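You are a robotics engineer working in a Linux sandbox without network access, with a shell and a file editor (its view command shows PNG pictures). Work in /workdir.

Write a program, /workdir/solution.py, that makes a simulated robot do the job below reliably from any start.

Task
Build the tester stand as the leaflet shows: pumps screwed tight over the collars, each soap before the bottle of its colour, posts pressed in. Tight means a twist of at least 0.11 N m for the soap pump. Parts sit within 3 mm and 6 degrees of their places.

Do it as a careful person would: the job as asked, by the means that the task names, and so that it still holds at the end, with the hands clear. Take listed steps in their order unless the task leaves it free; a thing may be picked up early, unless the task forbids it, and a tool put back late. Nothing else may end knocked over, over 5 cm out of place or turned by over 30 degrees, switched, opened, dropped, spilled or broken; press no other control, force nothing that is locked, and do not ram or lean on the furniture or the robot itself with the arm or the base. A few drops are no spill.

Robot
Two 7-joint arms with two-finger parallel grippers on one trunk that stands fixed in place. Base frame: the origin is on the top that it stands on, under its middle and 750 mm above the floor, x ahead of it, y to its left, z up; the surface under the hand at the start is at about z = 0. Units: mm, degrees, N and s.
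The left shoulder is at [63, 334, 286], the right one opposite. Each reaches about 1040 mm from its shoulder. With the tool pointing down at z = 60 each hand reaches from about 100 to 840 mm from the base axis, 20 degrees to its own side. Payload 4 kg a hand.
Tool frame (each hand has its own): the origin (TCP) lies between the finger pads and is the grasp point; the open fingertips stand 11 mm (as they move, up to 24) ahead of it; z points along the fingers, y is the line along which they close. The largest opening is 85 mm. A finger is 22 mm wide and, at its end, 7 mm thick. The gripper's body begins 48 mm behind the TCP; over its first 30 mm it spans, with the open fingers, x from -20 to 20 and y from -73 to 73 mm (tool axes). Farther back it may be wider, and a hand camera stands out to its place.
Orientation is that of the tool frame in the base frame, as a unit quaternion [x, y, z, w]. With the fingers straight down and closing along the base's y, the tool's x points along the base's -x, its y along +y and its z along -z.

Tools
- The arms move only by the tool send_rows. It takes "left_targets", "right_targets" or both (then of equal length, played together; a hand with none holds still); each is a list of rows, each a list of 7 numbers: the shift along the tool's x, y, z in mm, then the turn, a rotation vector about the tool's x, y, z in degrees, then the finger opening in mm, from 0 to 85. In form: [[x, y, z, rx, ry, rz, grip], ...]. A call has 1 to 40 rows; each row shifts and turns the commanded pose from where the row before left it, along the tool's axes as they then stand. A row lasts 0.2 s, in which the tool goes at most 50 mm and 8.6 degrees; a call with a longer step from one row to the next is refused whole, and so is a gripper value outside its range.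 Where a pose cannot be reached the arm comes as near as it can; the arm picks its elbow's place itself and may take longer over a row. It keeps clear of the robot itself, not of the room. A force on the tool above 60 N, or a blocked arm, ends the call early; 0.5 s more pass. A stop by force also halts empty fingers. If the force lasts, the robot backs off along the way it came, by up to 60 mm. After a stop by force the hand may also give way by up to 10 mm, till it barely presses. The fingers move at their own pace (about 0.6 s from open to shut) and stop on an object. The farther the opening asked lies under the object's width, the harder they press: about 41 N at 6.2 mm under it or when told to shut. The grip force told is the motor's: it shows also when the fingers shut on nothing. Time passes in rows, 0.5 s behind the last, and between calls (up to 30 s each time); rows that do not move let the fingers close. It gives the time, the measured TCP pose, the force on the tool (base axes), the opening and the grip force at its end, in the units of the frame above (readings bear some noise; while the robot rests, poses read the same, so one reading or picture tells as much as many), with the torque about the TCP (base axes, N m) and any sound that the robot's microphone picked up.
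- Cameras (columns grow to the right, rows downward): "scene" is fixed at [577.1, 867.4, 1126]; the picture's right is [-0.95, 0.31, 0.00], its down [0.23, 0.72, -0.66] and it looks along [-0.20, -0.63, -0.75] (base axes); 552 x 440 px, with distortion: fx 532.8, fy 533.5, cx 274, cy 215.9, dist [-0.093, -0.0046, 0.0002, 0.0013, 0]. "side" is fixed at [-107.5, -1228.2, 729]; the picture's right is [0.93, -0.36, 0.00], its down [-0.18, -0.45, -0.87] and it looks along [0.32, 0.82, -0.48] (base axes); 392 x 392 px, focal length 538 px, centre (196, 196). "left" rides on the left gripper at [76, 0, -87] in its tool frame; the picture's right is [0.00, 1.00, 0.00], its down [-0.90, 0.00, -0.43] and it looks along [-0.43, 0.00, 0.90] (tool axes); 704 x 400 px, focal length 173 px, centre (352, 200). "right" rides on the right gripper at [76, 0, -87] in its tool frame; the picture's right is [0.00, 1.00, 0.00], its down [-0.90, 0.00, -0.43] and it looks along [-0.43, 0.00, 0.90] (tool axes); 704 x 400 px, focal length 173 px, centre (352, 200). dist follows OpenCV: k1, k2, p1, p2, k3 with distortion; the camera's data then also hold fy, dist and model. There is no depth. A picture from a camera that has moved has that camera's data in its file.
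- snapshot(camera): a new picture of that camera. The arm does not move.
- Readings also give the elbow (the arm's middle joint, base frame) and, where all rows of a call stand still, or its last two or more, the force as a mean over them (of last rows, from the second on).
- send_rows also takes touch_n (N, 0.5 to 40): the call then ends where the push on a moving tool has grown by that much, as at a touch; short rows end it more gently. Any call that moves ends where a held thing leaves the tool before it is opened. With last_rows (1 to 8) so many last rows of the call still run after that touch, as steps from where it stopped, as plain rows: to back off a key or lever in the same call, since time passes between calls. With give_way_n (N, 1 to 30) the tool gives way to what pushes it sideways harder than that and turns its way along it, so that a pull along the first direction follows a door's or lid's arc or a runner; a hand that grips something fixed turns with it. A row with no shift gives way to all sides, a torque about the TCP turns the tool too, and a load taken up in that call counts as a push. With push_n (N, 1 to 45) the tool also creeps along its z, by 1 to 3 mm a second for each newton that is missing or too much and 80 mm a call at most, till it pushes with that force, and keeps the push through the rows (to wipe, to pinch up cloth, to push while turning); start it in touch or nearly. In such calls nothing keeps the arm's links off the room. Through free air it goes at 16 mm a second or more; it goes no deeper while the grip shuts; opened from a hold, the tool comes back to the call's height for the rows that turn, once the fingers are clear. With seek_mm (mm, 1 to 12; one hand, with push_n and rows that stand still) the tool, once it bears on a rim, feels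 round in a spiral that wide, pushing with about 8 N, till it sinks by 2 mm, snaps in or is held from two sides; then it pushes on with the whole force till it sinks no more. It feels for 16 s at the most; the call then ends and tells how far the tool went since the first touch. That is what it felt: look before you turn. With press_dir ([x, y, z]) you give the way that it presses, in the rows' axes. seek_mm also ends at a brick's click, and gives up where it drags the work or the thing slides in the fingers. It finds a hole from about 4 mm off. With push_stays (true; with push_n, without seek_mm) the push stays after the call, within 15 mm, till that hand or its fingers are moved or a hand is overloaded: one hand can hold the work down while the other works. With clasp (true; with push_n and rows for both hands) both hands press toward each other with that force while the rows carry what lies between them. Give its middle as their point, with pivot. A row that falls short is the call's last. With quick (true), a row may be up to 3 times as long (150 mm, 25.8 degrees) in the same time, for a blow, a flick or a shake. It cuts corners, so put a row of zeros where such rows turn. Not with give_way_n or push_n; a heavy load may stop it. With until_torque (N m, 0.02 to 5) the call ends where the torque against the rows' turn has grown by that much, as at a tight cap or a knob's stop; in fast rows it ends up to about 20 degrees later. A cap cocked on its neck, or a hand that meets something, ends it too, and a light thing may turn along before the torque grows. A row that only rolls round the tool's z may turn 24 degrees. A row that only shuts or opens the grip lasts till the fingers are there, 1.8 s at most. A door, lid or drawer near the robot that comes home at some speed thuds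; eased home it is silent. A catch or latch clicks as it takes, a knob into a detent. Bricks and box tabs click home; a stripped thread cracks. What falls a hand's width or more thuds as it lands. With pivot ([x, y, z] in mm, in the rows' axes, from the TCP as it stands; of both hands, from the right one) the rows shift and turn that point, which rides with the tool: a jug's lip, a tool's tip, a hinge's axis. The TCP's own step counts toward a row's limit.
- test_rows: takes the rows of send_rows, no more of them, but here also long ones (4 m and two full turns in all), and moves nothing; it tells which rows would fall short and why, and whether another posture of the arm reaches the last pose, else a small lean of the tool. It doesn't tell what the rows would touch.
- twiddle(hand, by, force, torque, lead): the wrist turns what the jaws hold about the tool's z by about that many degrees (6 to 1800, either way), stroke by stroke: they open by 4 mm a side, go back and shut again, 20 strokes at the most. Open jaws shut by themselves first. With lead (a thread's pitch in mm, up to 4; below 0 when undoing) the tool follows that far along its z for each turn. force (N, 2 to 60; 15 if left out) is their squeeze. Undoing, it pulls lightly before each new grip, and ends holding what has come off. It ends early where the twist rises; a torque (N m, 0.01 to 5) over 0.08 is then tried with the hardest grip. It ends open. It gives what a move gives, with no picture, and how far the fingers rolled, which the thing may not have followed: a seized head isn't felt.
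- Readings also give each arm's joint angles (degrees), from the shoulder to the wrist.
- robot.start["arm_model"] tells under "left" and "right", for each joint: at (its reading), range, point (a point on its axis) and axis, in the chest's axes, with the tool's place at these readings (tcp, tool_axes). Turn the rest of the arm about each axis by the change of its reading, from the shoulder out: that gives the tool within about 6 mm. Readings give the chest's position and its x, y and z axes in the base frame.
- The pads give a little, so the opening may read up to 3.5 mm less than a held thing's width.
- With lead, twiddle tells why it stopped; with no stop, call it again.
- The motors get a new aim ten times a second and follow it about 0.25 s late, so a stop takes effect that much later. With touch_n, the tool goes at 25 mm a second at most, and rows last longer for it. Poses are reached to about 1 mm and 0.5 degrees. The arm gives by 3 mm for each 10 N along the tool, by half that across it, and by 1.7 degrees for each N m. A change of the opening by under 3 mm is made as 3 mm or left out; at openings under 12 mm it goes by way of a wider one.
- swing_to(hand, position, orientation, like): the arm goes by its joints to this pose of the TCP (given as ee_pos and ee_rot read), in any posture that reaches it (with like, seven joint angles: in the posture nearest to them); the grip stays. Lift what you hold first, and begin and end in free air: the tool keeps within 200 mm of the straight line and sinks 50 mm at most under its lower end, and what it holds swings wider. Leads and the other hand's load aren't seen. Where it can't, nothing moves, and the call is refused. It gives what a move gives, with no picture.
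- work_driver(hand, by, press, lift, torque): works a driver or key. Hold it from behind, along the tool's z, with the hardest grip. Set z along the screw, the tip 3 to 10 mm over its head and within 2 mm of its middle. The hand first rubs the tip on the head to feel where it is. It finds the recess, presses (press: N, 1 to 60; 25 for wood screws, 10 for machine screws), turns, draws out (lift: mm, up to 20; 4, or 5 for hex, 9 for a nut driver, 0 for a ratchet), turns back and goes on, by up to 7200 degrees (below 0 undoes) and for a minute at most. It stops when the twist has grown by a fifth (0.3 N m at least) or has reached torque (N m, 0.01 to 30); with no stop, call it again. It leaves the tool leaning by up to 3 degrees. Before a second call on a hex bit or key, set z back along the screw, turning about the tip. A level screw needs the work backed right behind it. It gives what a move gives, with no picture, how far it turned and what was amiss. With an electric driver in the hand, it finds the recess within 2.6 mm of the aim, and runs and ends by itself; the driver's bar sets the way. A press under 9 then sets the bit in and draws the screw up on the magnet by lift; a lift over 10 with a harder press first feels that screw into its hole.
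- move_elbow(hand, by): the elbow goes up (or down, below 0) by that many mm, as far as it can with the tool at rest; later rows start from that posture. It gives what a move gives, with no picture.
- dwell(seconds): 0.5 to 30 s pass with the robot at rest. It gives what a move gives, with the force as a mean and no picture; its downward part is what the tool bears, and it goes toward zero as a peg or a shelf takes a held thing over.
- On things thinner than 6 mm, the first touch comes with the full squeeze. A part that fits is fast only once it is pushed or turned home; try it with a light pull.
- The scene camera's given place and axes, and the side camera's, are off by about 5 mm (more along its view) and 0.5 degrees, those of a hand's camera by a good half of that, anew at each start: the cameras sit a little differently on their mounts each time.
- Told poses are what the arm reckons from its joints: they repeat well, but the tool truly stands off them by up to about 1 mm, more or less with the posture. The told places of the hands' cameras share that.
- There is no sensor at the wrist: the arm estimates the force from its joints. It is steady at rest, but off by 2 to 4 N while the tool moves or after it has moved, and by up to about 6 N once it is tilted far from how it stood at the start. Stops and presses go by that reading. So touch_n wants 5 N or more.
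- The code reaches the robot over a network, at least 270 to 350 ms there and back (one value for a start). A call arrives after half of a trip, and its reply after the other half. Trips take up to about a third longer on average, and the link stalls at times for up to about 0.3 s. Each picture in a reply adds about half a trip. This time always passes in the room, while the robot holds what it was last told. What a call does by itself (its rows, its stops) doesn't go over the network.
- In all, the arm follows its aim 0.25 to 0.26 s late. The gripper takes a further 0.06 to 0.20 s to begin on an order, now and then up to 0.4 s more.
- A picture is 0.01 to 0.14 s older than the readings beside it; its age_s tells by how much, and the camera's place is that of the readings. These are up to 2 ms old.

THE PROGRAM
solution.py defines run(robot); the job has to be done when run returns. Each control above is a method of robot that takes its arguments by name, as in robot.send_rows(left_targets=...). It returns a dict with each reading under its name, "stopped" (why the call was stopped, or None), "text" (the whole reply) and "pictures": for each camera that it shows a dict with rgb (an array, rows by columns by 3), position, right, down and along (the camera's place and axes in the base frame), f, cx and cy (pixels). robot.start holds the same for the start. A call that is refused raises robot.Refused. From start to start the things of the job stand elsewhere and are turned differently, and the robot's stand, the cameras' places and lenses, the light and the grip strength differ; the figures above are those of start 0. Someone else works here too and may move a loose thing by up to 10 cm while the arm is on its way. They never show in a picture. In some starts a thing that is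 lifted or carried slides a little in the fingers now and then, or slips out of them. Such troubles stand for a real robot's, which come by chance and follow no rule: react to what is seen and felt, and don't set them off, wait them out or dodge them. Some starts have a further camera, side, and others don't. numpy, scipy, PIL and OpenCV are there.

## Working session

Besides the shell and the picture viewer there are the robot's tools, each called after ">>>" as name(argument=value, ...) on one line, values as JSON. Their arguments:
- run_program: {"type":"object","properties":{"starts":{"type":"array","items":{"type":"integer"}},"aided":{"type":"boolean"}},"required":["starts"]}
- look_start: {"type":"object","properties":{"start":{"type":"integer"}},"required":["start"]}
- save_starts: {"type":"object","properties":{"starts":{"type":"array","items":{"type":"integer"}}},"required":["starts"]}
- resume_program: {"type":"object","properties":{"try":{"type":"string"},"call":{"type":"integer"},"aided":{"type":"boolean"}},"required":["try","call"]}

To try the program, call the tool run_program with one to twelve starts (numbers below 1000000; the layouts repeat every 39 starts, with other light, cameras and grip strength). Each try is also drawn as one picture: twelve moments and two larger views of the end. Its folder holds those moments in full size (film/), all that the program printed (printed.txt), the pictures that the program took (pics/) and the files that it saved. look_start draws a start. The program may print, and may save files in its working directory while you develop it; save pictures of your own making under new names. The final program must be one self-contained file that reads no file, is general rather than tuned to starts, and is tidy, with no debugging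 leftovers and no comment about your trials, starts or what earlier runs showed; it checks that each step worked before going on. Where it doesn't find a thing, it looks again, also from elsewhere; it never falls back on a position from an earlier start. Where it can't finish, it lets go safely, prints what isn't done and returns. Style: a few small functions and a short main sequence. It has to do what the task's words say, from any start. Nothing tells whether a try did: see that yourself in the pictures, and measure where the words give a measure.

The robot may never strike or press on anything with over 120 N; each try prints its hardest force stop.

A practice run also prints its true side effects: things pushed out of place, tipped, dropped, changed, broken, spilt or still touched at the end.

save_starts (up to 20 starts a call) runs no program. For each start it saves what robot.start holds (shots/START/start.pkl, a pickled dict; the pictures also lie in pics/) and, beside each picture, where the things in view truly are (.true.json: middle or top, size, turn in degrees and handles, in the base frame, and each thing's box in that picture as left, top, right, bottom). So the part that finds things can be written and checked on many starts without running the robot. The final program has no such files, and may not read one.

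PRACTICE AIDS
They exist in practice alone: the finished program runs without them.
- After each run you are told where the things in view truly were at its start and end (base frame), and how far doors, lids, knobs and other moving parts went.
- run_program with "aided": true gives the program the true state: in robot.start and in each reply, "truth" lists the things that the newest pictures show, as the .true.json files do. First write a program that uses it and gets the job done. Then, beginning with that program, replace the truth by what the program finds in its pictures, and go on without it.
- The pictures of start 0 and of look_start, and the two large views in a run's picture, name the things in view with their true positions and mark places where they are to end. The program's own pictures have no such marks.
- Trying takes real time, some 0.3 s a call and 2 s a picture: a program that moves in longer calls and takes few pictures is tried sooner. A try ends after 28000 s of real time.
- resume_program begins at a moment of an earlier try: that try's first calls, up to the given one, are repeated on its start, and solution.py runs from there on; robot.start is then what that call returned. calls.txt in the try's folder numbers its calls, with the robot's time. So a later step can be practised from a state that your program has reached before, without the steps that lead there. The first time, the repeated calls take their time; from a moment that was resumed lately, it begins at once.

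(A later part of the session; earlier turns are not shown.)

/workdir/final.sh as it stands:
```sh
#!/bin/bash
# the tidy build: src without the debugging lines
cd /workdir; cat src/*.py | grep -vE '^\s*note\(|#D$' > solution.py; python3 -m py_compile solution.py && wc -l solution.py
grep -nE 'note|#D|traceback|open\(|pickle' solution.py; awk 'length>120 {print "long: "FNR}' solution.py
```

```bash
cd /workdir; cat src/c_*.py
```

```text
# ---------------------------------------------------------------- shapes

def circle(radius, z, x=0.0, y=0.0, n=32):
    a = np.linspace(0, 2 * np.pi, n, endpoint=False)
    return np.c_[x + radius * np.cos(a), y + radius * np.sin(a), np.full(n, z)]


def rectangle(half_x, half_y, z, x=0.0, y=0.0):
    return np.array([[1, 1, 0], [-1, 1, 0], [-1, -1, 0], [1, -1, 0]]) * [half_x, half_y, 0] + [x, y, z]


def spread(a, b, spacing):
    """Arrays from a to b, both included, whose points lie at most that far apart."""
    return np.linspace(a, b, int(np.max(norm(b - a, axis=-1)) / spacing) + 2)


class Solid:
    """A convex body between a lower and an upper rim; bevel breaks its edges."""

    def __init__(self, low, high, bevel=0.0):
        self.rims = np.array([low, high])
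        self.centre = self.rims.mean((0, 1))
        cuts = 1 - np.eye(3) if len(low) == 4 else np.array([[0, 0, 1], [1, 1, 0]])
        self.corners = np.unique(np.vstack([self.inset(bevel * cut) for cut in cuts]).reshape(-1, 3), axis=0)
        self.planes = np.unique(ConvexHull(self.corners).equations.round(5), axis=0)

    def inset(self, cut):
        middle = np.concatenate([self.rims.mean(1, keepdims=True)[..., :2], np.full((2, 1, 1), self.centre[2])], -1)
        half = np.abs(self.rims - middle).max(1, keepdims=True)
        return middle + (self.rims - middle) * np.maximum(half - cut, 0.3) / half

    def skin(self, cut, spacing):
        """Points on the sides, which are first drawn in by cut."""
        rims = self.inset(cut)[:, ::1 if self.rims.shape[1] == 4 else 4]
        sides = [spread(rims[:, k - 1], rims[:, k], spacing)[1:] for k in range(rims.shape[1])]
        return spread(*np.vstack(sides).swapaxes(0, 1), spacing).reshape(-1, 3)

    def distance(self, points):
        return (points @ self.planes[:, :3].T + self.planes[:, 3]).max(-1)


def box(z0, z1, half_x, half_y, x=0.0, y=0.0, bevel=0.0):
    return Solid(rectangle(half_x, half_y, z0, x, y), rectangle(half_x, half_y, z1, x, y), bevel)


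def cylinder(z0, z1, radius, bevel=0.0):
    return Solid(circle(radius, z0), circle(radius, z1), bevel)


SHAPES = {
    "base": [box(0, 20, 155, 102), box(0, 36, 155, 58.5, y=43.5)],
    "bottle": [box(0, 70, 20, 20, bevel=2), cylinder(70, 92, 10.8)],
    "collar": [cylinder(0, 10, 19, 0.5)],
    "pump": [cylinder(0, 17, 14.4, 0.7), cylinder(17, 30, 4.2), cylinder(30, 40.5, 10, 0.8),
             box(32, 37, 7.5, 3.3, x=16), cylinder(-18.5, 0, 5.6, 0.8), cylinder(-71.5, -18, 2.3)],
    "dish": [cylinder(0, 18, 27.6, 1)],
    "soap": [cylinder(0, 22, 19.5, 2.5)],
    "holder": [cylinder(57, 61, 20), cylinder(61, 74, 13)],
    "post": [box(90, 140, 11, 8), box(0, 90, 11, 8)],
    "sign": [box(0, 62, 125, 1.5)],
    "foot": [box(0, 5, 40, 20), box(0, 24, 40, 8)],
    "rack": [box(80, 86, 132, 22), box(0, 4, 132, 28), box(0, 86, 2, 22, x=130), box(0, 86, 2, 22, x=-130)],
    "leaflet": [box(0, 3, 100, 210), Solid(rectangle(100, 210, 3), rectangle(2, 210, 264, x=46))],
    "wall": [box(0, 1200, 150, 1400, x=150, y=800)],
    "carton": [box(0, 52, 37.5, 15)],
    "flag": [box(0, 24, 8, 11), box(24, 64, 1.5, 4), box(64, 104, 1.5, 19)],
    "column": [cylinder(0, 230, 48), cylinder(230, 650, 60)],
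    "arm": [box(320, 800, 290, 75, x=220)],
    "mast": [cylinder(0, 55, 52), box(55, 102, 95, 34, x=-38),
             Solid(rectangle(25, 18, 100, x=-15), rectangle(30, 18, 900, x=-125))],
    "pads": [box(-25.8, 9.5, 10.25, 3.5, y=y) for y in (-46.3, 46.3)],
}
COLOURS = {"base": "wood", "collar": "red", "pump": "white", "dish": "white", "holder": "steel", "post": "black",
           "sign": "slate", "foot": "blue", "rack": "blue", "leaflet": "paper", "flag": "yellow", "pads": "dark"}
RIMS = {
    "base": [rectangle(20.7, 20.7, 34.4, x, 19) for x in (-106, -34, 38)]
    + [rectangle(11.4, 8.4, 34.4, x, 79) for x in (-100, 100)]
    + [circle(20.7, 34.6, 112, 19), rectangle(32.8, 19.8, 20.2, 113, -61)],
    "bottle": [circle(8.2, 92)],
    "collar": [circle(11.9, 10)],
}


class Thing:
    """A thing with its pose T, which is None while it isn't found."""

    def __init__(self, kind, T=None, colour=None):
        self.kind, self.T, self.colour, self.solids = kind, T, colour or COLOURS.get(kind), SHAPES[kind]
        self.placed, self.last, self.detours = False, None, 0
        corners = np.vstack([solid.corners for solid in self.solids])
        self.middle = (corners.min(0) + corners.max(0)) / 2
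        self.radius = norm(corners - self.middle, axis=1).max()
        spacing, gap = max(14, self.radius / 5), max(6, self.radius / 20)
        seen = self.solids[:1] if kind == "leaflet" else self.solids
        self.inner = np.vstack([solid.skin(gap / 2, spacing) for solid in seen])
        outer = np.vstack([solid.skin([-gap, -gap, 2], spacing * 1.3) for solid in seen])
        self.outer = outer[np.min([solid.distance(outer) for solid in self.solids], axis=0) > gap / 2]
        self.skin = np.vstack([solid.skin(0, spacing) for solid in self.solids])
        if kind == "holder":  # its body is a mirror, which pictures hardly show
            self.skin = np.vstack([self.skin, circle(20, 0, n=8)])

    def __repr__(self):
        return self.kind if self.kind in COLOURS else f"{self.colour} {self.kind}"

    @property
    def centre(self):
        return apply(self.T, self.middle)

    def distance(self, points):
        local = apply(inv(self.T), points)
        return np.min([solid.distance(local) for solid in self.solids], axis=0)


def fingertip(opening):
    """How far the fingertips stand ahead of the TCP."""
    return 24.3 - 57.15 * (1 - np.cos(np.arcsin((opening / 2 - 5) / 57.15)))


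@cache
def gripper(opening):
    """The hand's solids in the tool frame: eight for the fingers, two for the palm, then what stands farther back."""
    half, tip, knee = opening / 2, fingertip(opening), -60 - 0.3 * opening

    def face(z, inner, outer, half_x):
        return rectangle(half_x, (outer - inner) / 2, z, 0, (outer + inner) / 2)

    faces = [face(tip, half, half + 7.3, 11), face(tip - 36, half, half + 17, 11.5),
             face(tip - 46, half - 1, half + 33, 16), face(knee, 8, 66 + 0.12 * opening, 20), face(-98, 0, 70, 20)]
    fingers = [Solid(a * [1, side, 1], b * [1, side, 1]) for a, b in zip(faces, faces[1:]) for side in (1, -1)]
    return fingers + [Solid(rectangle(20, 19, -48), rectangle(30, 43, -85)), cylinder(-150, -90, 40),
                      box(-128, -81, 14, 19, x=-43), Solid(rectangle(18, 20, -87, 79), rectangle(30, 20, -125, 68)),
                      box(-170, -128, 22, 48, x=60), cylinder(-350, -150, 46)]


@cache
def hand_skin(opening, width):
    """Points on the hand, with its fingertips both at the opening and nearly closed on the width."""
    solids = gripper(opening)
    tips = [solid.skin(0, 6) for solid in solids[:2] + gripper(min(width + 4, opening))[:2]]
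    fronts = [solid.inset([cut, cut, 0]).reshape(-1, 3)[::3] for solid in solids[8:13] for cut in (8, 16)]
    return np.vstack(tips + fronts + [solid.skin(0, 14 if i < 13 else 30) for i, solid in enumerate(solids) if i > 1])
```

```bash
cd /workdir; ./final.sh; python3 dev/lint.py; rm -rf src_038; cp -r src src_038; cp solution.py dev/final_038.py; df -h /workdir | tail -n 1; free -m
```

```text
1768 solution.py
undefined set()
long align 29
long holds 29
unused def run
/dev/vda        252G  8.0G   74G  10% /
               total        used        free      shared  buff/cache   available
Mem:            3984         365        3352          13         521        3618
Swap:              0           0           0
```

>>> run_program(starts=[612,654,694,734,774,814,854,894,935,943,988,1028])

```text
start 612: the program ran to its end; ended at 1765 s after 566 calls; force stops 0; side effects: none; picture: runs/038_start612/film.png
truly, at the start (base frame, mm): tester stand base middle [359.0, 84.0, 18.0], turned -90.0 degrees; ginger tester bottle middle [611.0, 397.0, 46.0], turned 98.0 degrees; tester collar middle [166.0, 258.0, 5.0], turned 102.0 degrees; soap dish middle [325.0, -390.0, 9.0], turned -166.0 degrees; round ginger soap middle [202.0, -221.0, 11.0], turned -82.0 degrees; lotus tester bottle middle [153.0, 153.0, 46.0], turned -161.0 degrees; tester collar middle [349.0, 387.0, 5.0], turned 5.0 degrees; soap dish middle [217.0, -375.0, 9.0], turned 96.0 degrees; round lotus soap middle [317.0, -155.0, 11.0], turned 97.0 degrees; seaweed tester bottle middle [283.0, 363.0, 46.0], turned -117.0 degrees; tester collar middle [269.0, 437.0, 5.0], turned -38.0 degrees; soap dish middle [68.0, -201.0, 9.0], turned -60.0 degrees; round seaweed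 soap middle [289.0, -289.0, 11.0], turned 18.0 degrees; scent strip holder middle [172.0, -91.0, 37.0], turned 95.0 degrees; hand care sign middle [443.0, -225.0, 36.0], turned -89.0 degrees; soap pump middle [163.0, 482.0, 12.0], turned -129.0 degrees
truly, at the end (base frame, mm): tester stand base middle [359.0, 83.0, 18.0], turned -90.0 degrees; ginger tester bottle middle [378.0, 189.0, 58.0], turned 1.0 degrees; tester collar middle [378.0, 189.0, 87.0], turned 95.0 degrees; soap dish middle [297.0, 189.0, 21.0], turned -1.0 degrees; round ginger soap middle [297.0, 190.0, 28.0], turned -1.0 degrees; lotus tester bottle middle [378.0, 117.0, 58.0], turned -89.0 degrees; tester collar middle [378.0, 117.0, 87.0], turned -52.0 degrees; soap dish middle [297.0, 45.0, 21.0], turned 54.0 degrees; round lotus soap middle [297.0, 117.0, 28.0], turned 35.0 degrees; seaweed tester bottle middle [378.0, 45.0, 58.0], turned -89.0 degrees; tester collar middle [378.0, 46.0, 87.0], turned -108.0 degrees; soap dish middle [296.0, 117.0, 21.0], turned 105.0 degrees; round seaweed soap middle [297.0, 45.0, 28.0], turned 17.0 degrees; scent strip holder middle [379.0, -29.0, 49.0], turned 100.0 degrees; hand care sign middle [439.0, 84.0, 167.0], turned -90.0 degrees; soap pump middle [374.0, 117.0, 76.0], turned -89.0 degrees
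dish at [38, -62]: the fingers did not get hold of the dish
all steps are done

start 654: the program ran to its end; ended at 2546 s after 782 calls; force stops 0; side effects: none; picture: runs/038_start654/film.png
truly, at the start (base frame, mm): tester stand base middle [355.0, -17.0, 18.0], turned -89.0 degrees; ginger tester bottle middle [349.0, 458.0, 46.0], turned 136.0 degrees; tester collar middle [182.0, 65.0, 5.0], turned -18.0 degrees; soap dish middle [150.0, -50.0, 9.0], turned 98.0 degrees; round ginger soap middle [242.0, -436.0, 11.0], turned 94.0 degrees; lotus tester bottle middle [297.0, 382.0, 46.0], turned 54.0 degrees; tester collar middle [315.0, 240.0, 5.0], turned 132.0 degrees; soap dish middle [313.0, -271.0, 9.0], turned -148.0 degrees; round lotus soap middle [410.0, -404.0, 11.0], turned -57.0 degrees; seaweed tester bottle middle [86.0, 126.0, 46.0], turned -148.0 degrees; tester collar middle [201.0, 423.0, 5.0], turned -61.0 degrees; soap dish middle [317.0, -386.0, 9.0], turned -165.0 degrees; round seaweed soap middle [646.0, -289.0, 11.0], turned -112.0 degrees; scent strip holder middle [399.0, -228.0, 37.0], turned -18.0 degrees; hand care sign middle [465.0, -320.0, 36.0], turned -90.0 degrees; soap pump middle [280.0, 280.0, 17.0], turned -144.0 degrees
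truly, at the end (base frame, mm): tester stand base middle [355.0, -17.0, 18.0], turned -89.0 degrees; ginger tester bottle middle [373.0, 89.0, 58.0], turned 92.0 degrees; tester collar middle [374.0, 90.0, 87.0], turned 36.0 degrees; soap dish middle [291.0, 89.0, 21.0], turned 175.0 degrees; round ginger soap middle [292.0, 87.0, 28.0], turned -127.0 degrees; lotus tester bottle middle [374.0, 18.0, 58.0], turned -88.0 degrees; tester collar middle [374.0, 18.0, 87.0], turned 9.0 degrees; soap dish middle [291.0, 17.0, 21.0], turned -14.0 degrees; round lotus soap middle [292.0, 17.0, 28.0], turned 54.0 degrees; seaweed tester bottle middle [375.0, -55.0, 58.0], turned -178.0 degrees; tester collar middle [374.0, -55.0, 87.0], turned -71.0 degrees; soap dish middle [293.0, -56.0, 21.0], turned -32.0 degrees; round seaweed soap middle [293.0, -58.0, 28.0], turned 133.0 degrees; scent strip holder middle [376.0, -129.0, 49.0], turned -55.0 degrees; hand care sign middle [434.0, -16.0, 167.0], turned 91.0 degrees; soap pump middle [369.0, 89.0, 76.0], turned -87.0 degrees
pump at [-34, 19]: the pump does not go into its place
dish at [-34, -62]: the fingers met something on their way to the dish
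sign at [0, 79]: the sign slipped out of the fingers
all steps are done

start 694: the program ran to its end; ended at 2798 s after 821 calls; force stops 0; side effects: none; picture: runs/038_start694/film.png
truly, at the start (base frame, mm): tester stand base middle [352.0, 0.0, 18.0], turned -90.0 degrees; ginger tester bottle middle [347.0, 450.0, 46.0], turned -60.0 degrees; tester collar middle [221.0, 326.0, 5.0], turned 81.0 degrees; soap dish middle [105.0, 2.0, 9.0], turned 127.0 degrees; round ginger soap middle [334.0, -403.0, 11.0], turned 42.0 degrees; lotus tester bottle middle [227.0, 395.0, 46.0], turned 127.0 degrees; tester collar middle [193.0, 3.0, 5.0], turned -71.0 degrees; soap dish middle [199.0, -181.0, 9.0], turned -101.0 degrees; round lotus soap middle [91.0, -233.0, 11.0], turned 45.0 degrees; seaweed tester bottle middle [57.0, 188.0, 46.0], turned -58.0 degrees; tester collar middle [238.0, 261.0, 5.0], turned -88.0 degrees; soap dish middle [316.0, -282.0, 9.0], turned 160.0 degrees; round seaweed soap middle [551.0, -278.0, 11.0], turned 77.0 degrees; scent strip holder middle [416.0, -229.0, 37.0], turned -146.0 degrees; hand care sign middle [465.0, -320.0, 36.0], turned -90.0 degrees; soap pump middle [582.0, 266.0, 12.0], turned -3.0 degrees
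truly, at the end (base frame, mm): tester stand base middle [352.0, 0.0, 18.0], turned -90.0 degrees; ginger tester bottle middle [371.0, 107.0, 58.0], turned -90.0 degrees; tester collar middle [372.0, -37.0, 87.0], turned 37.0 degrees; soap dish middle [289.0, 33.0, 21.0], turned 18.0 degrees; round ginger soap middle [290.0, 106.0, 28.0], turned 106.0 degrees; lotus tester bottle middle [371.0, 34.0, 58.0], turned 91.0 degrees; tester collar middle [370.0, 107.0, 87.0], turned -27.0 degrees; soap dish middle [289.0, 107.0, 21.0], turned -22.0 degrees; round lotus soap middle [289.0, 34.0, 28.0], turned -132.0 degrees; seaweed tester bottle middle [372.0, -37.0, 58.0], turned 0.0 degrees; tester collar middle [370.0, 34.0, 87.0], turned -99.0 degrees; soap dish middle [290.0, -38.0, 21.0], turned -122.0 degrees; round seaweed soap middle [290.0, -39.0, 28.0], turned -166.0 degrees; scent strip holder middle [372.0, -111.0, 49.0], turned -144.0 degrees; hand care sign middle [432.0, 1.0, 167.0], turned -90.0 degrees; soap pump middle [367.0, -37.0, 76.0], turned -90.0 degrees
all steps are done

start 734: the program ran to its end; ended at 1767 s after 565 calls; force stops 0; side effects: none; picture: runs/038_start734/film.png
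truly, at the start (base frame, mm): tester stand base middle [413.0, -56.0, 18.0], turned -88.0 degrees; ginger tester bottle middle [118.0, -7.0, 46.0], turned -141.0 degrees; tester collar middle [102.0, 74.0, 5.0], turned -9.0 degrees; soap dish middle [230.0, -102.0, 9.0], turned 128.0 degrees; round ginger soap middle [332.0, -369.0, 11.0], turned 165.0 degrees; lotus tester bottle middle [609.0, 416.0, 46.0], turned 139.0 degrees; tester collar middle [345.0, 323.0, 5.0], turned -71.0 degrees; soap dish middle [165.0, -323.0, 9.0], turned -175.0 degrees; round lotus soap middle [279.0, -251.0, 11.0], turned -94.0 degrees; seaweed tester bottle middle [582.0, 331.0, 46.0], turned 83.0 degrees; tester collar middle [435.0, 291.0, 5.0], turned 159.0 degrees; soap dish middle [151.0, -462.0, 9.0], turned 72.0 degrees; round seaweed soap middle [574.0, -354.0, 11.0], turned -120.0 degrees; scent strip holder middle [452.0, -281.0, 37.0], turned -113.0 degrees; hand care sign middle [506.0, -403.0, 36.0], turned -91.0 degrees; soap pump middle [321.0, 235.0, 12.0], turned -101.0 degrees
truly, at the end (base frame, mm): tester stand base middle [413.0, -56.0, 18.0], turned -88.0 degrees; ginger tester bottle middle [430.0, 50.0, 58.0], turned -178.0 degrees; tester collar middle [434.0, -93.0, 87.0], turned 19.0 degrees; soap dish middle [348.0, 48.0, 21.0], turned -158.0 degrees; round ginger soap middle [348.0, 48.0, 28.0], turned -166.0 degrees; lotus tester bottle middle [431.0, -21.0, 58.0], turned 93.0 degrees; tester collar middle [431.0, -21.0, 87.0], turned -101.0 degrees; soap dish middle [350.0, -23.0, 21.0], turned 33.0 degrees; round lotus soap middle [350.0, -23.0, 28.0], turned -175.0 degrees; seaweed tester bottle middle [433.0, -93.0, 58.0], turned 3.0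 degrees; tester collar middle [430.0, 51.0, 87.0], turned 120.0 degrees; soap dish middle [352.0, -95.0, 21.0], turned -94.0 degrees; round seaweed soap middle [352.0, -96.0, 28.0], turned -47.0 degrees; scent strip holder middle [436.0, -167.0, 49.0], turned -99.0 degrees; hand care sign middle [492.0, -52.0, 167.0], turned -88.0 degrees; soap pump middle [426.0, -22.0, 76.0], turned -89.0 degrees
all steps are done

start 774: the program ran to its end; ended at 2539 s after 745 calls; force stops 0; side effects: none; picture: runs/038_start774/film.png
truly, at the start (base frame, mm): tester stand base middle [250.0, 48.0, 18.0], turned -45.0 degrees; ginger tester bottle middle [695.0, 424.0, 46.0], turned -87.0 degrees; tester collar middle [350.0, 525.0, 5.0], turned -26.0 degrees; soap dish middle [310.0, -186.0, 9.0], turned -96.0 degrees; round ginger soap middle [425.0, -180.0, 11.0], turned 141.0 degrees; lotus tester bottle middle [246.0, 438.0, 46.0], turned -34.0 degrees; tester collar middle [149.0, 293.0, 5.0], turned 139.0 degrees; soap dish middle [188.0, -205.0, 9.0], turned 133.0 degrees; round lotus soap middle [213.0, -315.0, 11.0], turned 145.0 degrees; seaweed tester bottle middle [538.0, 528.0, 46.0], turned -149.0 degrees; tester collar middle [386.0, 273.0, 5.0], turned 49.0 degrees; soap dish middle [335.0, -286.0, 9.0], turned -41.0 degrees; round seaweed soap middle [211.0, -458.0, 11.0], turned -6.0 degrees; scent strip holder middle [363.0, -377.0, 37.0], turned -25.0 degrees; hand care sign middle [563.0, -285.0, 36.0], turned -85.0 degrees; soap pump middle [283.0, 480.0, 12.0], turned -118.0 degrees
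truly, at the end (base frame, mm): tester stand base middle [250.0, 48.0, 18.0], turned -45.0 degrees; ginger tester bottle middle [189.0, 137.0, 58.0], turned 46.0 degrees; tester collar middle [240.0, 86.0, 87.0], turned -165.0 degrees; soap dish middle [131.0, 80.0, 21.0], turned 45.0 degrees; round ginger soap middle [129.0, 82.0, 28.0], turned -86.0 degrees; lotus tester bottle middle [239.0, 86.0, 58.0], turned -135.0 degrees; tester collar middle [290.0, 34.0, 87.0], turned -125.0 degrees; soap dish middle [181.0, 29.0, 21.0], turned 1.0 degrees; round lotus soap middle [181.0, 29.0, 28.0], turned 15.0 degrees; seaweed tester bottle middle [290.0, 35.0, 58.0], turned -134.0 degrees; tester collar middle [189.0, 138.0, 87.0], turned -176.0 degrees; soap dish middle [232.0, -23.0, 21.0], turned 54.0 degrees; round seaweed soap middle [231.0, -22.0, 28.0], turned -157.0 degrees; scent strip holder middle [342.0, -17.0, 49.0], turned -9.0 degrees; hand care sign middle [305.0, 104.0, 167.0], turned 135.0 degrees; soap pump middle [185.0, 134.0, 76.0], turned -45.0 degrees
all steps are done

start 814: the program ran to its end; ended at 1845 s after 578 calls; force stops 0; side effects: none; picture: runs/038_start814/film.png
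truly, at the start (base frame, mm): tester stand base middle [400.0, 50.0, 18.0], turned -90.0 degrees; ginger tester bottle middle [157.0, 320.0, 46.0], turned -88.0 degrees; tester collar middle [136.0, 180.0, 5.0], turned 160.0 degrees; soap dish middle [314.0, -179.0, 9.0], turned 163.0 degrees; round ginger soap middle [568.0, -227.0, 11.0], turned -45.0 degrees; lotus tester bottle middle [321.0, 484.0, 46.0], turned -101.0 degrees; tester collar middle [161.0, 423.0, 5.0], turned 38.0 degrees; soap dish middle [251.0, -395.0, 9.0], turned 62.0 degrees; round lotus soap middle [424.0, -344.0, 11.0], turned 71.0 degrees; seaweed tester bottle middle [223.0, -46.0, 46.0], turned -84.0 degrees; tester collar middle [215.0, 130.0, 5.0], turned -58.0 degrees; soap dish middle [210.0, -213.0, 9.0], turned -175.0 degrees; round seaweed soap middle [592.0, -373.0, 11.0], turned 154.0 degrees; scent strip holder middle [439.0, -172.0, 37.0], turned 173.0 degrees; hand care sign middle [502.0, -311.0, 36.0], turned -86.0 degrees; soap pump middle [404.0, 426.0, 9.0], turned 122.0 degrees
truly, at the end (base frame, mm): tester stand base middle [400.0, 50.0, 18.0], turned -90.0 degrees; ginger tester bottle middle [419.0, 156.0, 58.0], turned 92.0 degrees; tester collar middle [419.0, 84.0, 87.0], turned 172.0 degrees; soap dish middle [338.0, 157.0, 21.0], turned -116.0 degrees; round ginger soap middle [338.0, 157.0, 28.0], turned 65.0 degrees; lotus tester bottle middle [419.0, 84.0, 58.0], turned -178.0 degrees; tester collar middle [419.0, 12.0, 87.0], turned 25.0 degrees; soap dish middle [338.0, 12.0, 21.0], turned -172.0 degrees; round lotus soap middle [337.0, 84.0, 28.0], turned 158.0 degrees; seaweed tester bottle middle [419.0, 12.0, 58.0], turned -89.0 degrees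; tester collar middle [420.0, 156.0, 87.0], turned 40.0 degrees; soap dish middle [338.0, 84.0, 21.0], turned 25.0 degrees; round seaweed soap middle [337.0, 15.0, 28.0], turned 104.0 degrees; scent strip holder middle [420.0, -62.0, 49.0], turned 170.0 degrees; hand care sign middle [479.0, 50.0, 167.0], turned 90.0 degrees; soap pump middle [414.0, 84.0, 76.0], turned -87.0 degrees
all steps are done

start 854: the program ran to its end; ended at 2482 s after 791 calls; force stops 0; side effects: none; picture: runs/038_start854/film.png
truly, at the start (base frame, mm): tester stand base middle [388.0, 134.0, 18.0], turned -86.0 degrees; ginger tester bottle middle [302.0, 562.0, 46.0], turned -55.0 degrees; tester collar middle [201.0, 138.0, 5.0], turned -91.0 degrees; soap dish middle [126.0, 95.0, 9.0], turned -16.0 degrees; round ginger soap middle [372.0, -265.0, 11.0], turned -54.0 degrees; lotus tester bottle middle [344.0, 475.0, 46.0], turned -150.0 degrees; tester collar middle [212.0, 304.0, 5.0], turned -94.0 degrees; soap dish middle [134.0, -164.0, 9.0], turned 172.0 degrees; round lotus soap middle [567.0, -264.0, 11.0], turned -120.0 degrees; seaweed tester bottle middle [378.0, 587.0, 46.0], turned -136.0 degrees; tester collar middle [424.0, 346.0, 5.0], turned -109.0 degrees; soap dish middle [199.0, 9.0, 9.0], turned -76.0 degrees; round seaweed soap middle [350.0, -343.0, 11.0], turned 39.0 degrees; scent strip holder middle [298.0, -164.0, 37.0], turned -65.0 degrees; hand care sign middle [515.0, -170.0, 36.0], turned -90.0 degrees; soap pump middle [527.0, 615.0, 9.0], turned 11.0 degrees
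truly, at the end (base frame, mm): tester stand base middle [388.0, 134.0, 18.0], turned -86.0 degrees; ginger tester bottle middle [400.0, 241.0, 58.0], turned -85.0 degrees; tester collar middle [404.0, 170.0, 87.0], turned -25.0 degrees; soap dish middle [319.0, 236.0, 21.0], turned 41.0 degrees; round ginger soap middle [321.0, 237.0, 28.0], turned 0.0 degrees; lotus tester bottle middle [404.0, 169.0, 58.0], turned 95.0 degrees; tester collar middle [409.0, 97.0, 87.0], turned -82.0 degrees; soap dish middle [328.0, 91.0, 21.0], turned 4.0 degrees; round lotus soap middle [323.0, 165.0, 28.0], turned -91.0 degrees; seaweed tester bottle middle [409.0, 97.0, 58.0], turned -86.0 degrees; tester collar middle [399.0, 240.0, 87.0], turned -109.0 degrees; soap dish middle [324.0, 164.0, 21.0], turned 34.0 degrees; round seaweed soap middle [328.0, 92.0, 28.0], turned 151.0 degrees; scent strip holder middle [414.0, 24.0, 49.0], turned -101.0 degrees; hand care sign middle [467.0, 139.0, 167.0], turned -86.0 degrees; soap pump middle [404.0, 97.0, 76.0], turned -88.0 degrees
pink bottle at [-34, 19]: the pink bottle does not go into its place
pump at [-106, 19]: the pump slipped out of the fingers
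pump at [38, 19]: the pump slipped out of the fingers
pump at [38, 19]: the pump does not go into its place
all steps are done

start 894: the program ran to its end; ended at 1797 s after 562 calls; force stops 0; side effects: none; picture: runs/038_start894/film.png
truly, at the start (base frame, mm): tester stand base middle [239.0, 143.0, 18.0], turned 10.0 degrees; ginger tester bottle middle [486.0, 228.0, 46.0], turned -109.0 degrees; tester collar middle [204.0, 315.0, 5.0], turned -40.0 degrees; soap dish middle [396.0, -154.0, 9.0], turned -128.0 degrees; round ginger soap middle [295.0, -71.0, 11.0], turned -175.0 degrees; lotus tester bottle middle [349.0, 609.0, 46.0], turned -110.0 degrees; tester collar middle [192.0, 429.0, 5.0], turned 2.0 degrees; soap dish middle [461.0, 78.0, 9.0], turned -66.0 degrees; round lotus soap middle [218.0, -99.0, 11.0], turned -77.0 degrees; seaweed tester bottle middle [348.0, 452.0, 46.0], turned -18.0 degrees; tester collar middle [369.0, 361.0, 5.0], turned 22.0 degrees; soap dish middle [280.0, -215.0, 9.0], turned -66.0 degrees; round seaweed soap middle [699.0, -161.0, 11.0], turned -12.0 degrees; scent strip holder middle [453.0, -2.0, 37.0], turned 7.0 degrees; hand care sign middle [515.0, -174.0, 36.0], turned -89.0 degrees; soap pump middle [148.0, 515.0, 12.0], turned -159.0 degrees
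truly, at the end (base frame, mm): tester stand base middle [239.0, 143.0, 18.0], turned 11.0 degrees; ginger tester bottle middle [132.0, 142.0, 58.0], turned -79.0 degrees; tester collar middle [203.0, 156.0, 87.0], turned 22.0 degrees; soap dish middle [218.0, 74.0, 21.0], turned 110.0 degrees; round ginger soap middle [146.0, 62.0, 28.0], turned 141.0 degrees; lotus tester bottle middle [203.0, 155.0, 58.0], turned 102.0 degrees; tester collar middle [272.0, 168.0, 87.0], turned -105.0 degrees; soap dish middle [147.0, 62.0, 21.0], turned 5.0 degrees; round lotus soap middle [216.0, 76.0, 28.0], turned -59.0 degrees; seaweed tester bottle middle [273.0, 168.0, 58.0], turned -169.0 degrees; tester collar middle [132.0, 143.0, 87.0], turned 11.0 degrees; soap dish middle [289.0, 87.0, 21.0], turned -155.0 degrees; round seaweed soap middle [288.0, 89.0, 28.0], turned 170.0 degrees; scent strip holder middle [346.0, 182.0, 49.0], turned 66.0 degrees; hand care sign middle [227.0, 221.0, 167.0], turned 10.0 degrees; soap pump middle [203.0, 150.0, 76.0], turned 10.0 degrees
collar at [-34, 19]: the fingers did not get hold of the collar
all steps are done

start 935: the program ran to its end; ended at 1944 s after 632 calls; force stops 0; side effects: none; picture: runs/038_start935/film.png
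truly, at the start (base frame, mm): tester stand base middle [413.0, 135.0, 18.0], turned -94.0 degrees; ginger tester bottle middle [164.0, 274.0, 46.0], turned 5.0 degrees; tester collar middle [261.0, 249.0, 5.0], turned 164.0 degrees; soap dish middle [374.0, -283.0, 9.0], turned -158.0 degrees; round ginger soap middle [349.0, -189.0, 11.0], turned -12.0 degrees; lotus tester bottle middle [169.0, 468.0, 46.0], turned 161.0 degrees; tester collar middle [268.0, 549.0, 5.0], turned 125.0 degrees; soap dish middle [229.0, -176.0, 9.0], turned 98.0 degrees; round lotus soap middle [289.0, -372.0, 11.0], turned 165.0 degrees; seaweed tester bottle middle [611.0, 445.0, 46.0], turned -86.0 degrees; tester collar middle [253.0, 455.0, 5.0], turned 91.0 degrees; soap dish middle [402.0, -91.0, 9.0], turned 78.0 degrees; round seaweed soap middle [208.0, 138.0, 11.0], turned 26.0 degrees; scent strip holder middle [252.0, 51.0, 37.0], turned -80.0 degrees; hand care sign middle [530.0, -210.0, 36.0], turned -87.0 degrees; soap pump middle [331.0, 373.0, 12.0], turned -6.0 degrees
truly, at the end (base frame, mm): tester stand base middle [413.0, 135.0, 18.0], turned -94.0 degrees; ginger tester bottle middle [440.0, 240.0, 58.0], turned 177.0 degrees; tester collar middle [434.0, 167.0, 87.0], turned -109.0 degrees; soap dish middle [348.0, 101.0, 21.0], turned -60.0 degrees; round ginger soap middle [358.0, 246.0, 28.0], turned -43.0 degrees; lotus tester bottle middle [434.0, 168.0, 58.0], turned 87.0 degrees; tester collar middle [440.0, 239.0, 87.0], turned 94.0 degrees; soap dish middle [359.0, 246.0, 21.0], turned 175.0 degrees; round lotus soap middle [355.0, 174.0, 28.0], turned -70.0 degrees; seaweed tester bottle middle [429.0, 96.0, 58.0], turned -93.0 degrees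; tester collar middle [429.0, 96.0, 87.0], turned 74.0 degrees; soap dish middle [353.0, 173.0, 21.0], turned -163.0 degrees; round seaweed soap middle [347.0, 101.0, 28.0], turned -56.0 degrees; scent strip holder middle [424.0, 23.0, 49.0], turned -101.0 degrees; hand care sign middle [492.0, 129.0, 167.0], turned -94.0 degrees; soap pump middle [435.0, 240.0, 76.0], turned -95.0 degrees
pump at [-34, 19]: the pump slipped out of the fingers
dish at [-106, -62]: the dish slipped out of the fingers
holder at [112, 19]: the fingers did not get hold of the holder
all steps are done

start 943: the program ran to its end; ended at 3470 s after 1115 calls; force stops 0; side effects: tester holder tipped; picture: runs/038_start943/film.png
truly, at the start (base frame, mm): tester stand base middle [395.0, -17.0, 18.0], turned -91.0 degrees; ginger tester bottle middle [384.0, 440.0, 46.0], turned 171.0 degrees; tester collar middle [425.0, 358.0, 5.0], turned 74.0 degrees; soap dish middle [320.0, -304.0, 9.0], turned -107.0 degrees; round ginger soap middle [388.0, -412.0, 11.0], turned -159.0 degrees; lotus tester bottle middle [244.0, 172.0, 46.0], turned 108.0 degrees; tester collar middle [444.0, 458.0, 5.0], turned 88.0 degrees; soap dish middle [192.0, -134.0, 9.0], turned 85.0 degrees; round lotus soap middle [208.0, -332.0, 11.0], turned -29.0 degrees; seaweed tester bottle middle [352.0, 270.0, 46.0], turned 162.0 degrees; tester collar middle [422.0, 200.0, 5.0], turned 44.0 degrees; soap dish middle [307.0, -474.0, 9.0], turned 69.0 degrees; round seaweed soap middle [401.0, -297.0, 11.0], turned 104.0 degrees; scent strip holder middle [168.0, -488.0, 37.0], turned 3.0 degrees; hand care sign middle [534.0, -361.0, 36.0], turned -94.0 degrees; soap pump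 middle [241.0, 432.0, 12.0], turned -137.0 degrees
truly, at the end (base frame, mm): tester stand base middle [395.0, -17.0, 18.0], turned -91.0 degrees; ginger tester bottle middle [414.0, 88.0, 58.0], turned 90.0 degrees; tester collar middle [414.0, 17.0, 87.0], turned -7.0 degrees; soap dish middle [332.0, 18.0, 21.0], turned 75.0 degrees; round ginger soap middle [334.0, 91.0, 28.0], turned -136.0 degrees; lotus tester bottle middle [414.0, 17.0, 58.0], turned -90.0 degrees; tester collar middle [413.0, -55.0, 87.0], turned 104.0 degrees; soap dish middle [332.0, 89.0, 21.0], turned 171.0 degrees; round lotus soap middle [334.0, 18.0, 28.0], turned 172.0 degrees; seaweed tester bottle middle [413.0, -55.0, 58.0], turned 91.0 degrees; tester collar middle [415.0, 89.0, 87.0], turned 123.0 degrees; soap dish middle [331.0, -55.0, 21.0], turned -109.0 degrees; round seaweed soap middle [332.0, -55.0, 28.0], turned 129.0 degrees; scent strip holder middle [413.0, -130.0, 49.0], turned 51.0 degrees; hand care sign middle [534.0, -361.0, 36.0], turned -94.0 degrees; soap pump middle [410.0, 89.0, 76.0], turned -91.0 degrees
collar at [-34, 19]: the fingers did not get hold of the collar
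collar at [-34, 19]: the collar is not where it was
pump at [-34, 19]: the pump slipped out of the fingers
post at [-100, 79]: the fingers did not get hold of the post
post at [-100, 79]: the post is not where it was
post at [-100, 79]: no hand gets at the post
post at [-100, 79]: no hand gets at the post
post at [-100, 79]: the post is not where it was
post at [-100, 79]: the post is not where it was
post at [-100, 79]: the post is not where it was
post at [-100, 79]: the post is not where it was
post at [-100, 79]: the post is not where it was
post at [100, 79]: the post is not where it was
post at [100, 79]: the post is not where it was
post at [100, 79]: no hand gets at the post
post at [100, 79]: the post is not where it was
post at [100, 79]: the post is not where it was
post at [100, 79]: no hand gets at the post
post at [100, 79]: no hand gets at the post
post at [100, 79]: the post is not where it was
post at [100, 79]: no hand gets at the post
not done: [post at [-100, 79], post at [100, 79], sign at [0, 79]]

start 988: the program ran to its end; ended at 2296 s after 712 calls; force stops 0; side effects: none; picture: runs/038_start988/film.png
truly, at the start (base frame, mm): tester stand base middle [346.0, 163.0, 18.0], turned 91.0 degrees; ginger tester bottle middle [156.0, 290.0, 46.0], turned -68.0 degrees; tester collar middle [679.0, 456.0, 5.0], turned 40.0 degrees; soap dish middle [616.0, -114.0, 9.0], turned -172.0 degrees; round ginger soap middle [165.0, -22.0, 11.0], turned -27.0 degrees; lotus tester bottle middle [632.0, 572.0, 46.0], turned -26.0 degrees; tester collar middle [175.0, 143.0, 5.0], turned 34.0 degrees; soap dish middle [366.0, -65.0, 9.0], turned -60.0 degrees; round lotus soap middle [330.0, -217.0, 11.0], turned 68.0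 degrees; seaweed tester bottle middle [604.0, 427.0, 46.0], turned -66.0 degrees; tester collar middle [227.0, 422.0, 5.0], turned -13.0 degrees; soap dish middle [142.0, -185.0, 9.0], turned 175.0 degrees; round seaweed soap middle [243.0, -72.0, 11.0], turned 75.0 degrees; scent strip holder middle [179.0, -282.0, 37.0], turned 38.0 degrees; hand care sign middle [454.0, -150.0, 36.0], turned -103.0 degrees; soap pump middle [267.0, 596.0, 12.0], turned 170.0 degrees
truly, at the end (base frame, mm): tester stand base middle [346.0, 163.0, 18.0], turned 91.0 degrees; ginger tester bottle middle [330.0, 56.0, 58.0], turned 2.0 degrees; tester collar middle [330.0, 56.0, 87.0], turned -146.0 degrees; soap dish middle [409.0, 202.0, 21.0], turned -136.0 degrees; round ginger soap middle [411.0, 60.0, 28.0], turned -33.0 degrees; lotus tester bottle middle [328.0, 129.0, 58.0], turned -87.0 degrees; tester collar middle [329.0, 129.0, 87.0], turned 150.0 degrees; soap dish middle [412.0, 59.0, 21.0], turned -58.0 degrees; round lotus soap middle [409.0, 131.0, 28.0], turned 79.0 degrees; seaweed tester bottle middle [326.0, 201.0, 58.0], turned -177.0 degrees; tester collar middle [325.0, 201.0, 87.0], turned -133.0 degrees; soap dish middle [410.0, 130.0, 21.0], turned 97.0 degrees; round seaweed soap middle [408.0, 203.0, 28.0], turned 76.0 degrees; scent strip holder middle [325.0, 275.0, 49.0], turned 24.0 degrees; hand care sign middle [267.0, 161.0, 167.0], turned -89.0 degrees; soap pump middle [333.0, 129.0, 76.0], turned 97.0 degrees
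pink bottle at [-34, 19]: the pink bottle slipped out of the fingers
dish at [-106, -62]: the fingers did not get hold of the dish
post at [-100, 79]: the post does not go into its place
all steps are done

start 1028: the program ran to its end; ended at 1834 s after 587 calls; force stops 0; side effects: none; picture: runs/038_start1028/film.png
truly, at the start (base frame, mm): tester stand base middle [338.0, 88.0, 18.0], turned -92.0 degrees; ginger tester bottle middle [312.0, 409.0, 46.0], turned -121.0 degrees; tester collar middle [158.0, 509.0, 5.0], turned 67.0 degrees; soap dish middle [386.0, -279.0, 9.0], turned -135.0 degrees; round ginger soap middle [271.0, -391.0, 11.0], turned -133.0 degrees; lotus tester bottle middle [159.0, 313.0, 46.0], turned -120.0 degrees; tester collar middle [146.0, 170.0, 5.0], turned 70.0 degrees; soap dish middle [122.0, 54.0, 9.0], turned 2.0 degrees; seaweed tester bottle middle [76.0, 422.0, 46.0], turned 26.0 degrees; tester collar middle [348.0, 311.0, 5.0], turned -13.0 degrees; soap dish middle [322.0, -154.0, 9.0], turned -89.0 degrees; round seaweed soap middle [549.0, -229.0, 11.0], turned 70.0 degrees; scent strip holder middle [258.0, -224.0, 37.0], turned -86.0 degrees; hand care sign middle [466.0, -268.0, 36.0], turned -90.0 degrees; soap pump middle [304.0, 333.0, 12.0], turned 140.0 degrees; soap pump middle [328.0, 464.0, 12.0], turned 43.0 degrees
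truly, at the end (base frame, mm): tester stand base middle [338.0, 88.0, 18.0], turned -92.0 degrees; ginger tester bottle middle [361.0, 193.0, 58.0], turned 178.0 degrees; tester collar middle [356.0, 50.0, 87.0], turned -70.0 degrees; soap dish middle [280.0, 197.0, 21.0], turned 21.0 degrees; round ginger soap middle [281.0, 195.0, 28.0], turned -1.0 degrees; lotus tester bottle middle [358.0, 121.0, 58.0], turned -91.0 degrees; tester collar middle [359.0, 121.0, 87.0], turned -172.0 degrees; soap dish middle [277.0, 125.0, 21.0], turned 53.0 degrees; round lotus soap middle [278.0, 124.0, 28.0], turned -12.0 degrees; seaweed tester bottle middle [356.0, 50.0, 58.0], turned 179.0 degrees; tester collar middle [361.0, 193.0, 87.0], turned 19.0 degrees; soap dish middle [275.0, 53.0, 21.0], turned -14.0 degrees; round seaweed soap middle [276.0, 52.0, 28.0], turned -174.0 degrees; scent strip holder middle [354.0, -25.0, 49.0], turned -151.0 degrees; hand care sign middle [418.0, 85.0, 167.0], turned -92.0 degrees; soap pump middle [351.0, 50.0, 76.0], turned -95.0 degrees
collar at [-34, 19]: the fingers did not get hold of the collar
all steps are done
```

```bash
cd /workdir; cat dev/end37.py | head -40; ls runs/038_start943 runs/038_start943/film | head -40; wc -l runs/038_start943/calls.txt; head -c 1500 runs/038_start943/calls.txt
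```

```text
import numpy as np
# start: base x y yaw | bottles (y,p,t) x y yaw | collars | dishes | soaps (y,p,t) | holder | sign x y yaw | pump x y yaw
D={117:"328 -116 84|298 -220 176 305 -148 175 313 -77 175|312 -76 298 -220 306 -148|380 -229 387 -157 394 -84|379 -230 387 -156 394 -85|322 -3|250 -107 84|310 -149 81",
157:"350 0 -90|369 106 -90 369 34 91 369 -38 -88|369 34 369 106 370 -38|288 105 288 33 288 -37|287 105 288 34 288 -38|369 -113|429 0 -90|364 -38 -95",
197:"339 -375 172|441 -409 83 370 -399 83 299 -388 -98|370 -398 441 -410 300 -388|381 -317 311 -307 453 -329|453 -330 381 -318 310 -308|226 -377|328 -453 -9|371 -394 169",
239:"350 -100 -90|369 6 92 369 -66 -89 369 -138 1|369 6 369 -66 369 -137|286 -66 288 7 287 -138|288 7 289 -66 287 -138|369 -211|430 -99 -90|365 -137 -94",
282:"237 45 132|293 -47 -138 246 7 -47 198 61 -138|293 -48 246 7 198 62|259 115 306 61 354 7|353 6 307 60 259 114|148 117|177 -6 131|249 10 128",
323:"378 48 -89|395 154 -178 396 82 -88 397 10 92|396 83 397 10 396 154|314 153 315 82 315 8|314 154 315 80 316 9|399 -64|456 49 -89|391 154 -87",
363:"250 -31 76|206 -129 -103 224 -59 -103 242 11 77|224 -60 205 -130 242 10|320 -10 303 -79 285 -148|285 -147 301 -79 320 -9|260 82|173 -13 76|246 10 78",
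409:"408 -2 -89|426 105 -179 426 33 90 427 -39 -90|426 33 426 106 426 -39|343 104 345 32 345 -41|344 104 345 31 346 -40|428 -114|487 -1 91|422 -39 -95",
450:"410 -19 -94|435 86 -2 431 14 88 426 -58 -92|426 -58 436 85 431 13|353 90 349 20 344 -53|354 92 351 19 345 -54|422 -131|489 -23 -94|426 14 -96",
492:"347 -3 -87|361 104 94 365 32 -176 368 -40 -86|361 103 366 31 369 -40|280 99 283 27 287 -44|279 99 284 28 286 -44|372 -114|427 1 -87|357 103 -85",
532:"415 133 -88|431 239 93 433 168 -177 435 96 93|432 168 431 239 434 96|351 165 350 237 354 93|349 236 351 165 354 93|437 21|494 135 -88|430 96 -90",
572:"350 100 -90|369 206 -179 369 134 -178 369 62 91|370 62 369 134 369 206|288 206 288 62 287 133|289 208 289 134 289 61|369 -13|429 100 -90|364 62 -90"}
def check(D):
  w=lambda a,p:(a+p/2)%p-p/2
  for s,t in D.items():
    b,bo,co,di,so,ho,si,pu=[np.array(x.split(),float) for x in t.split('|')]
    a=np.radians(b[2]); R=np.array([[np.cos(a),-np.sin(a)],[np.sin(a),np.cos(a)]]); L=lambda p:(p-b[:2])@R
    row=lambda y:np.array([[-106,y],[-34,y],[38,y]]); srt=lambda P:P[np.argsort(P[:,0])]; n=lambda v:np.linalg.norm(v,axis=-1).max()
    bo=bo.reshape(3,3)
    print(s,'mm: bottle %.1f collar %.1f dish %.1f soap %.1f holder %.1f sign %.1f | deg: bottle %.0f sign %.0f nozzle %.0f'%(n(L(bo[:,:2])-row(19)),n(srt(L(co.reshape(3,2)))-row(19)),n(srt(L(di.reshape(3,2)))-row(-62.6)),n(L(so.reshape(3,2))-row(-62.6)),n(L(ho)-[112,19]),n(L(si[:2])-[0,79]),abs(w(bo[:,2]-b[2],90)).max(),w(si[2]-b[2],180),w(pu[2]-b[2],360)))
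if __name__=='__main__': check(D)
runs/038_start943:
calls.txt
film
film.png
pics
printed.txt
solution.py

runs/038_start943/film:
00_0s.png
01_67s.png
02_202s.png
03_317s.png
04_489s.png
05_772s.png
06_1192s.png
07_1486s.png
08_1836s.png
09_2266s.png
10_3119s.png
11_3470s.png
1115 runs/038_start943/calls.txt
1 4.8 s send_rows
2 13.1 s swing_to
3 18.8 s send_rows
4 20.3 s send_rows
5 28.5 s swing_to
6 30.5 s send_rows
7 34.9 s send_rows
8 41.1 s send_rows
9 41.5 s snapshot
10 45.5 s send_rows
11 45.9 s snapshot
12 50.7 s send_rows
13 51.1 s snapshot
14 54.8 s send_rows
15 55.1 s snapshot
16 59.6 s send_rows
17 60.0 s snapshot
18 67.2 s send_rows
19 70.6 s send_rows
20 71.0 s snapshot
21 75.2 s send_rows
22 75.6 s snapshot
23 81.1 s send_rows
24 81.4 s snapshot
25 85.4 s send_rows
26 85.7 s snapshot
27 88.8 s send_rows
28 89.1 s snapshot
29 115.8 s send_rows
30 116.2 s snapshot
31 121.2 s send_rows
32 121.6 s snapshot
33 126.7 s send_rows
34 127.1 s snapshot
35 134.8 s send_rows
36 142.0 s send_rows
37 142.4 s snapshot
38 147.5 s send_rows
39 147.9 s snapshot
40 153.8 s send_rows
41 154.1 s snapshot
42 170.4 s send_rows
43 174.4 s send_rows
44 174.8 s snapshot
45 178.1 s send_rows
46 178.4 s snapshot
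47 180.9 s send_rows
48 185.3 s send_rows
49 187.3 s send_rows
50 190.6 s send_rows
51 194.8 s send_rows
52 195.2 s snapshot
53 197.6 s send_rows
54 197.9 s snapshot
55 202.1 s send_rows
56 204.1 s send_rows
57 206.3 s send_rows
58 208.4 s send_rows
59 208.9 s snapshot
60 216.3 s send_rows
61 224.9 s send_rows
62 225.3 s snapshot
63 228.5 s send_rows
64 228.9 s snapshot
65 231.2 s send_rows
66 235.8 s send_rows
67 237.3 s send_rows
68 240.6 s send_rows
69 247.7 s send_rows
70 248.1 s snapshot
71 250.4 s send_rows
72 250.8 s snapshot
73 253.3 s send_rows
74 255.2 s send_rows
75 257.1 s 
```

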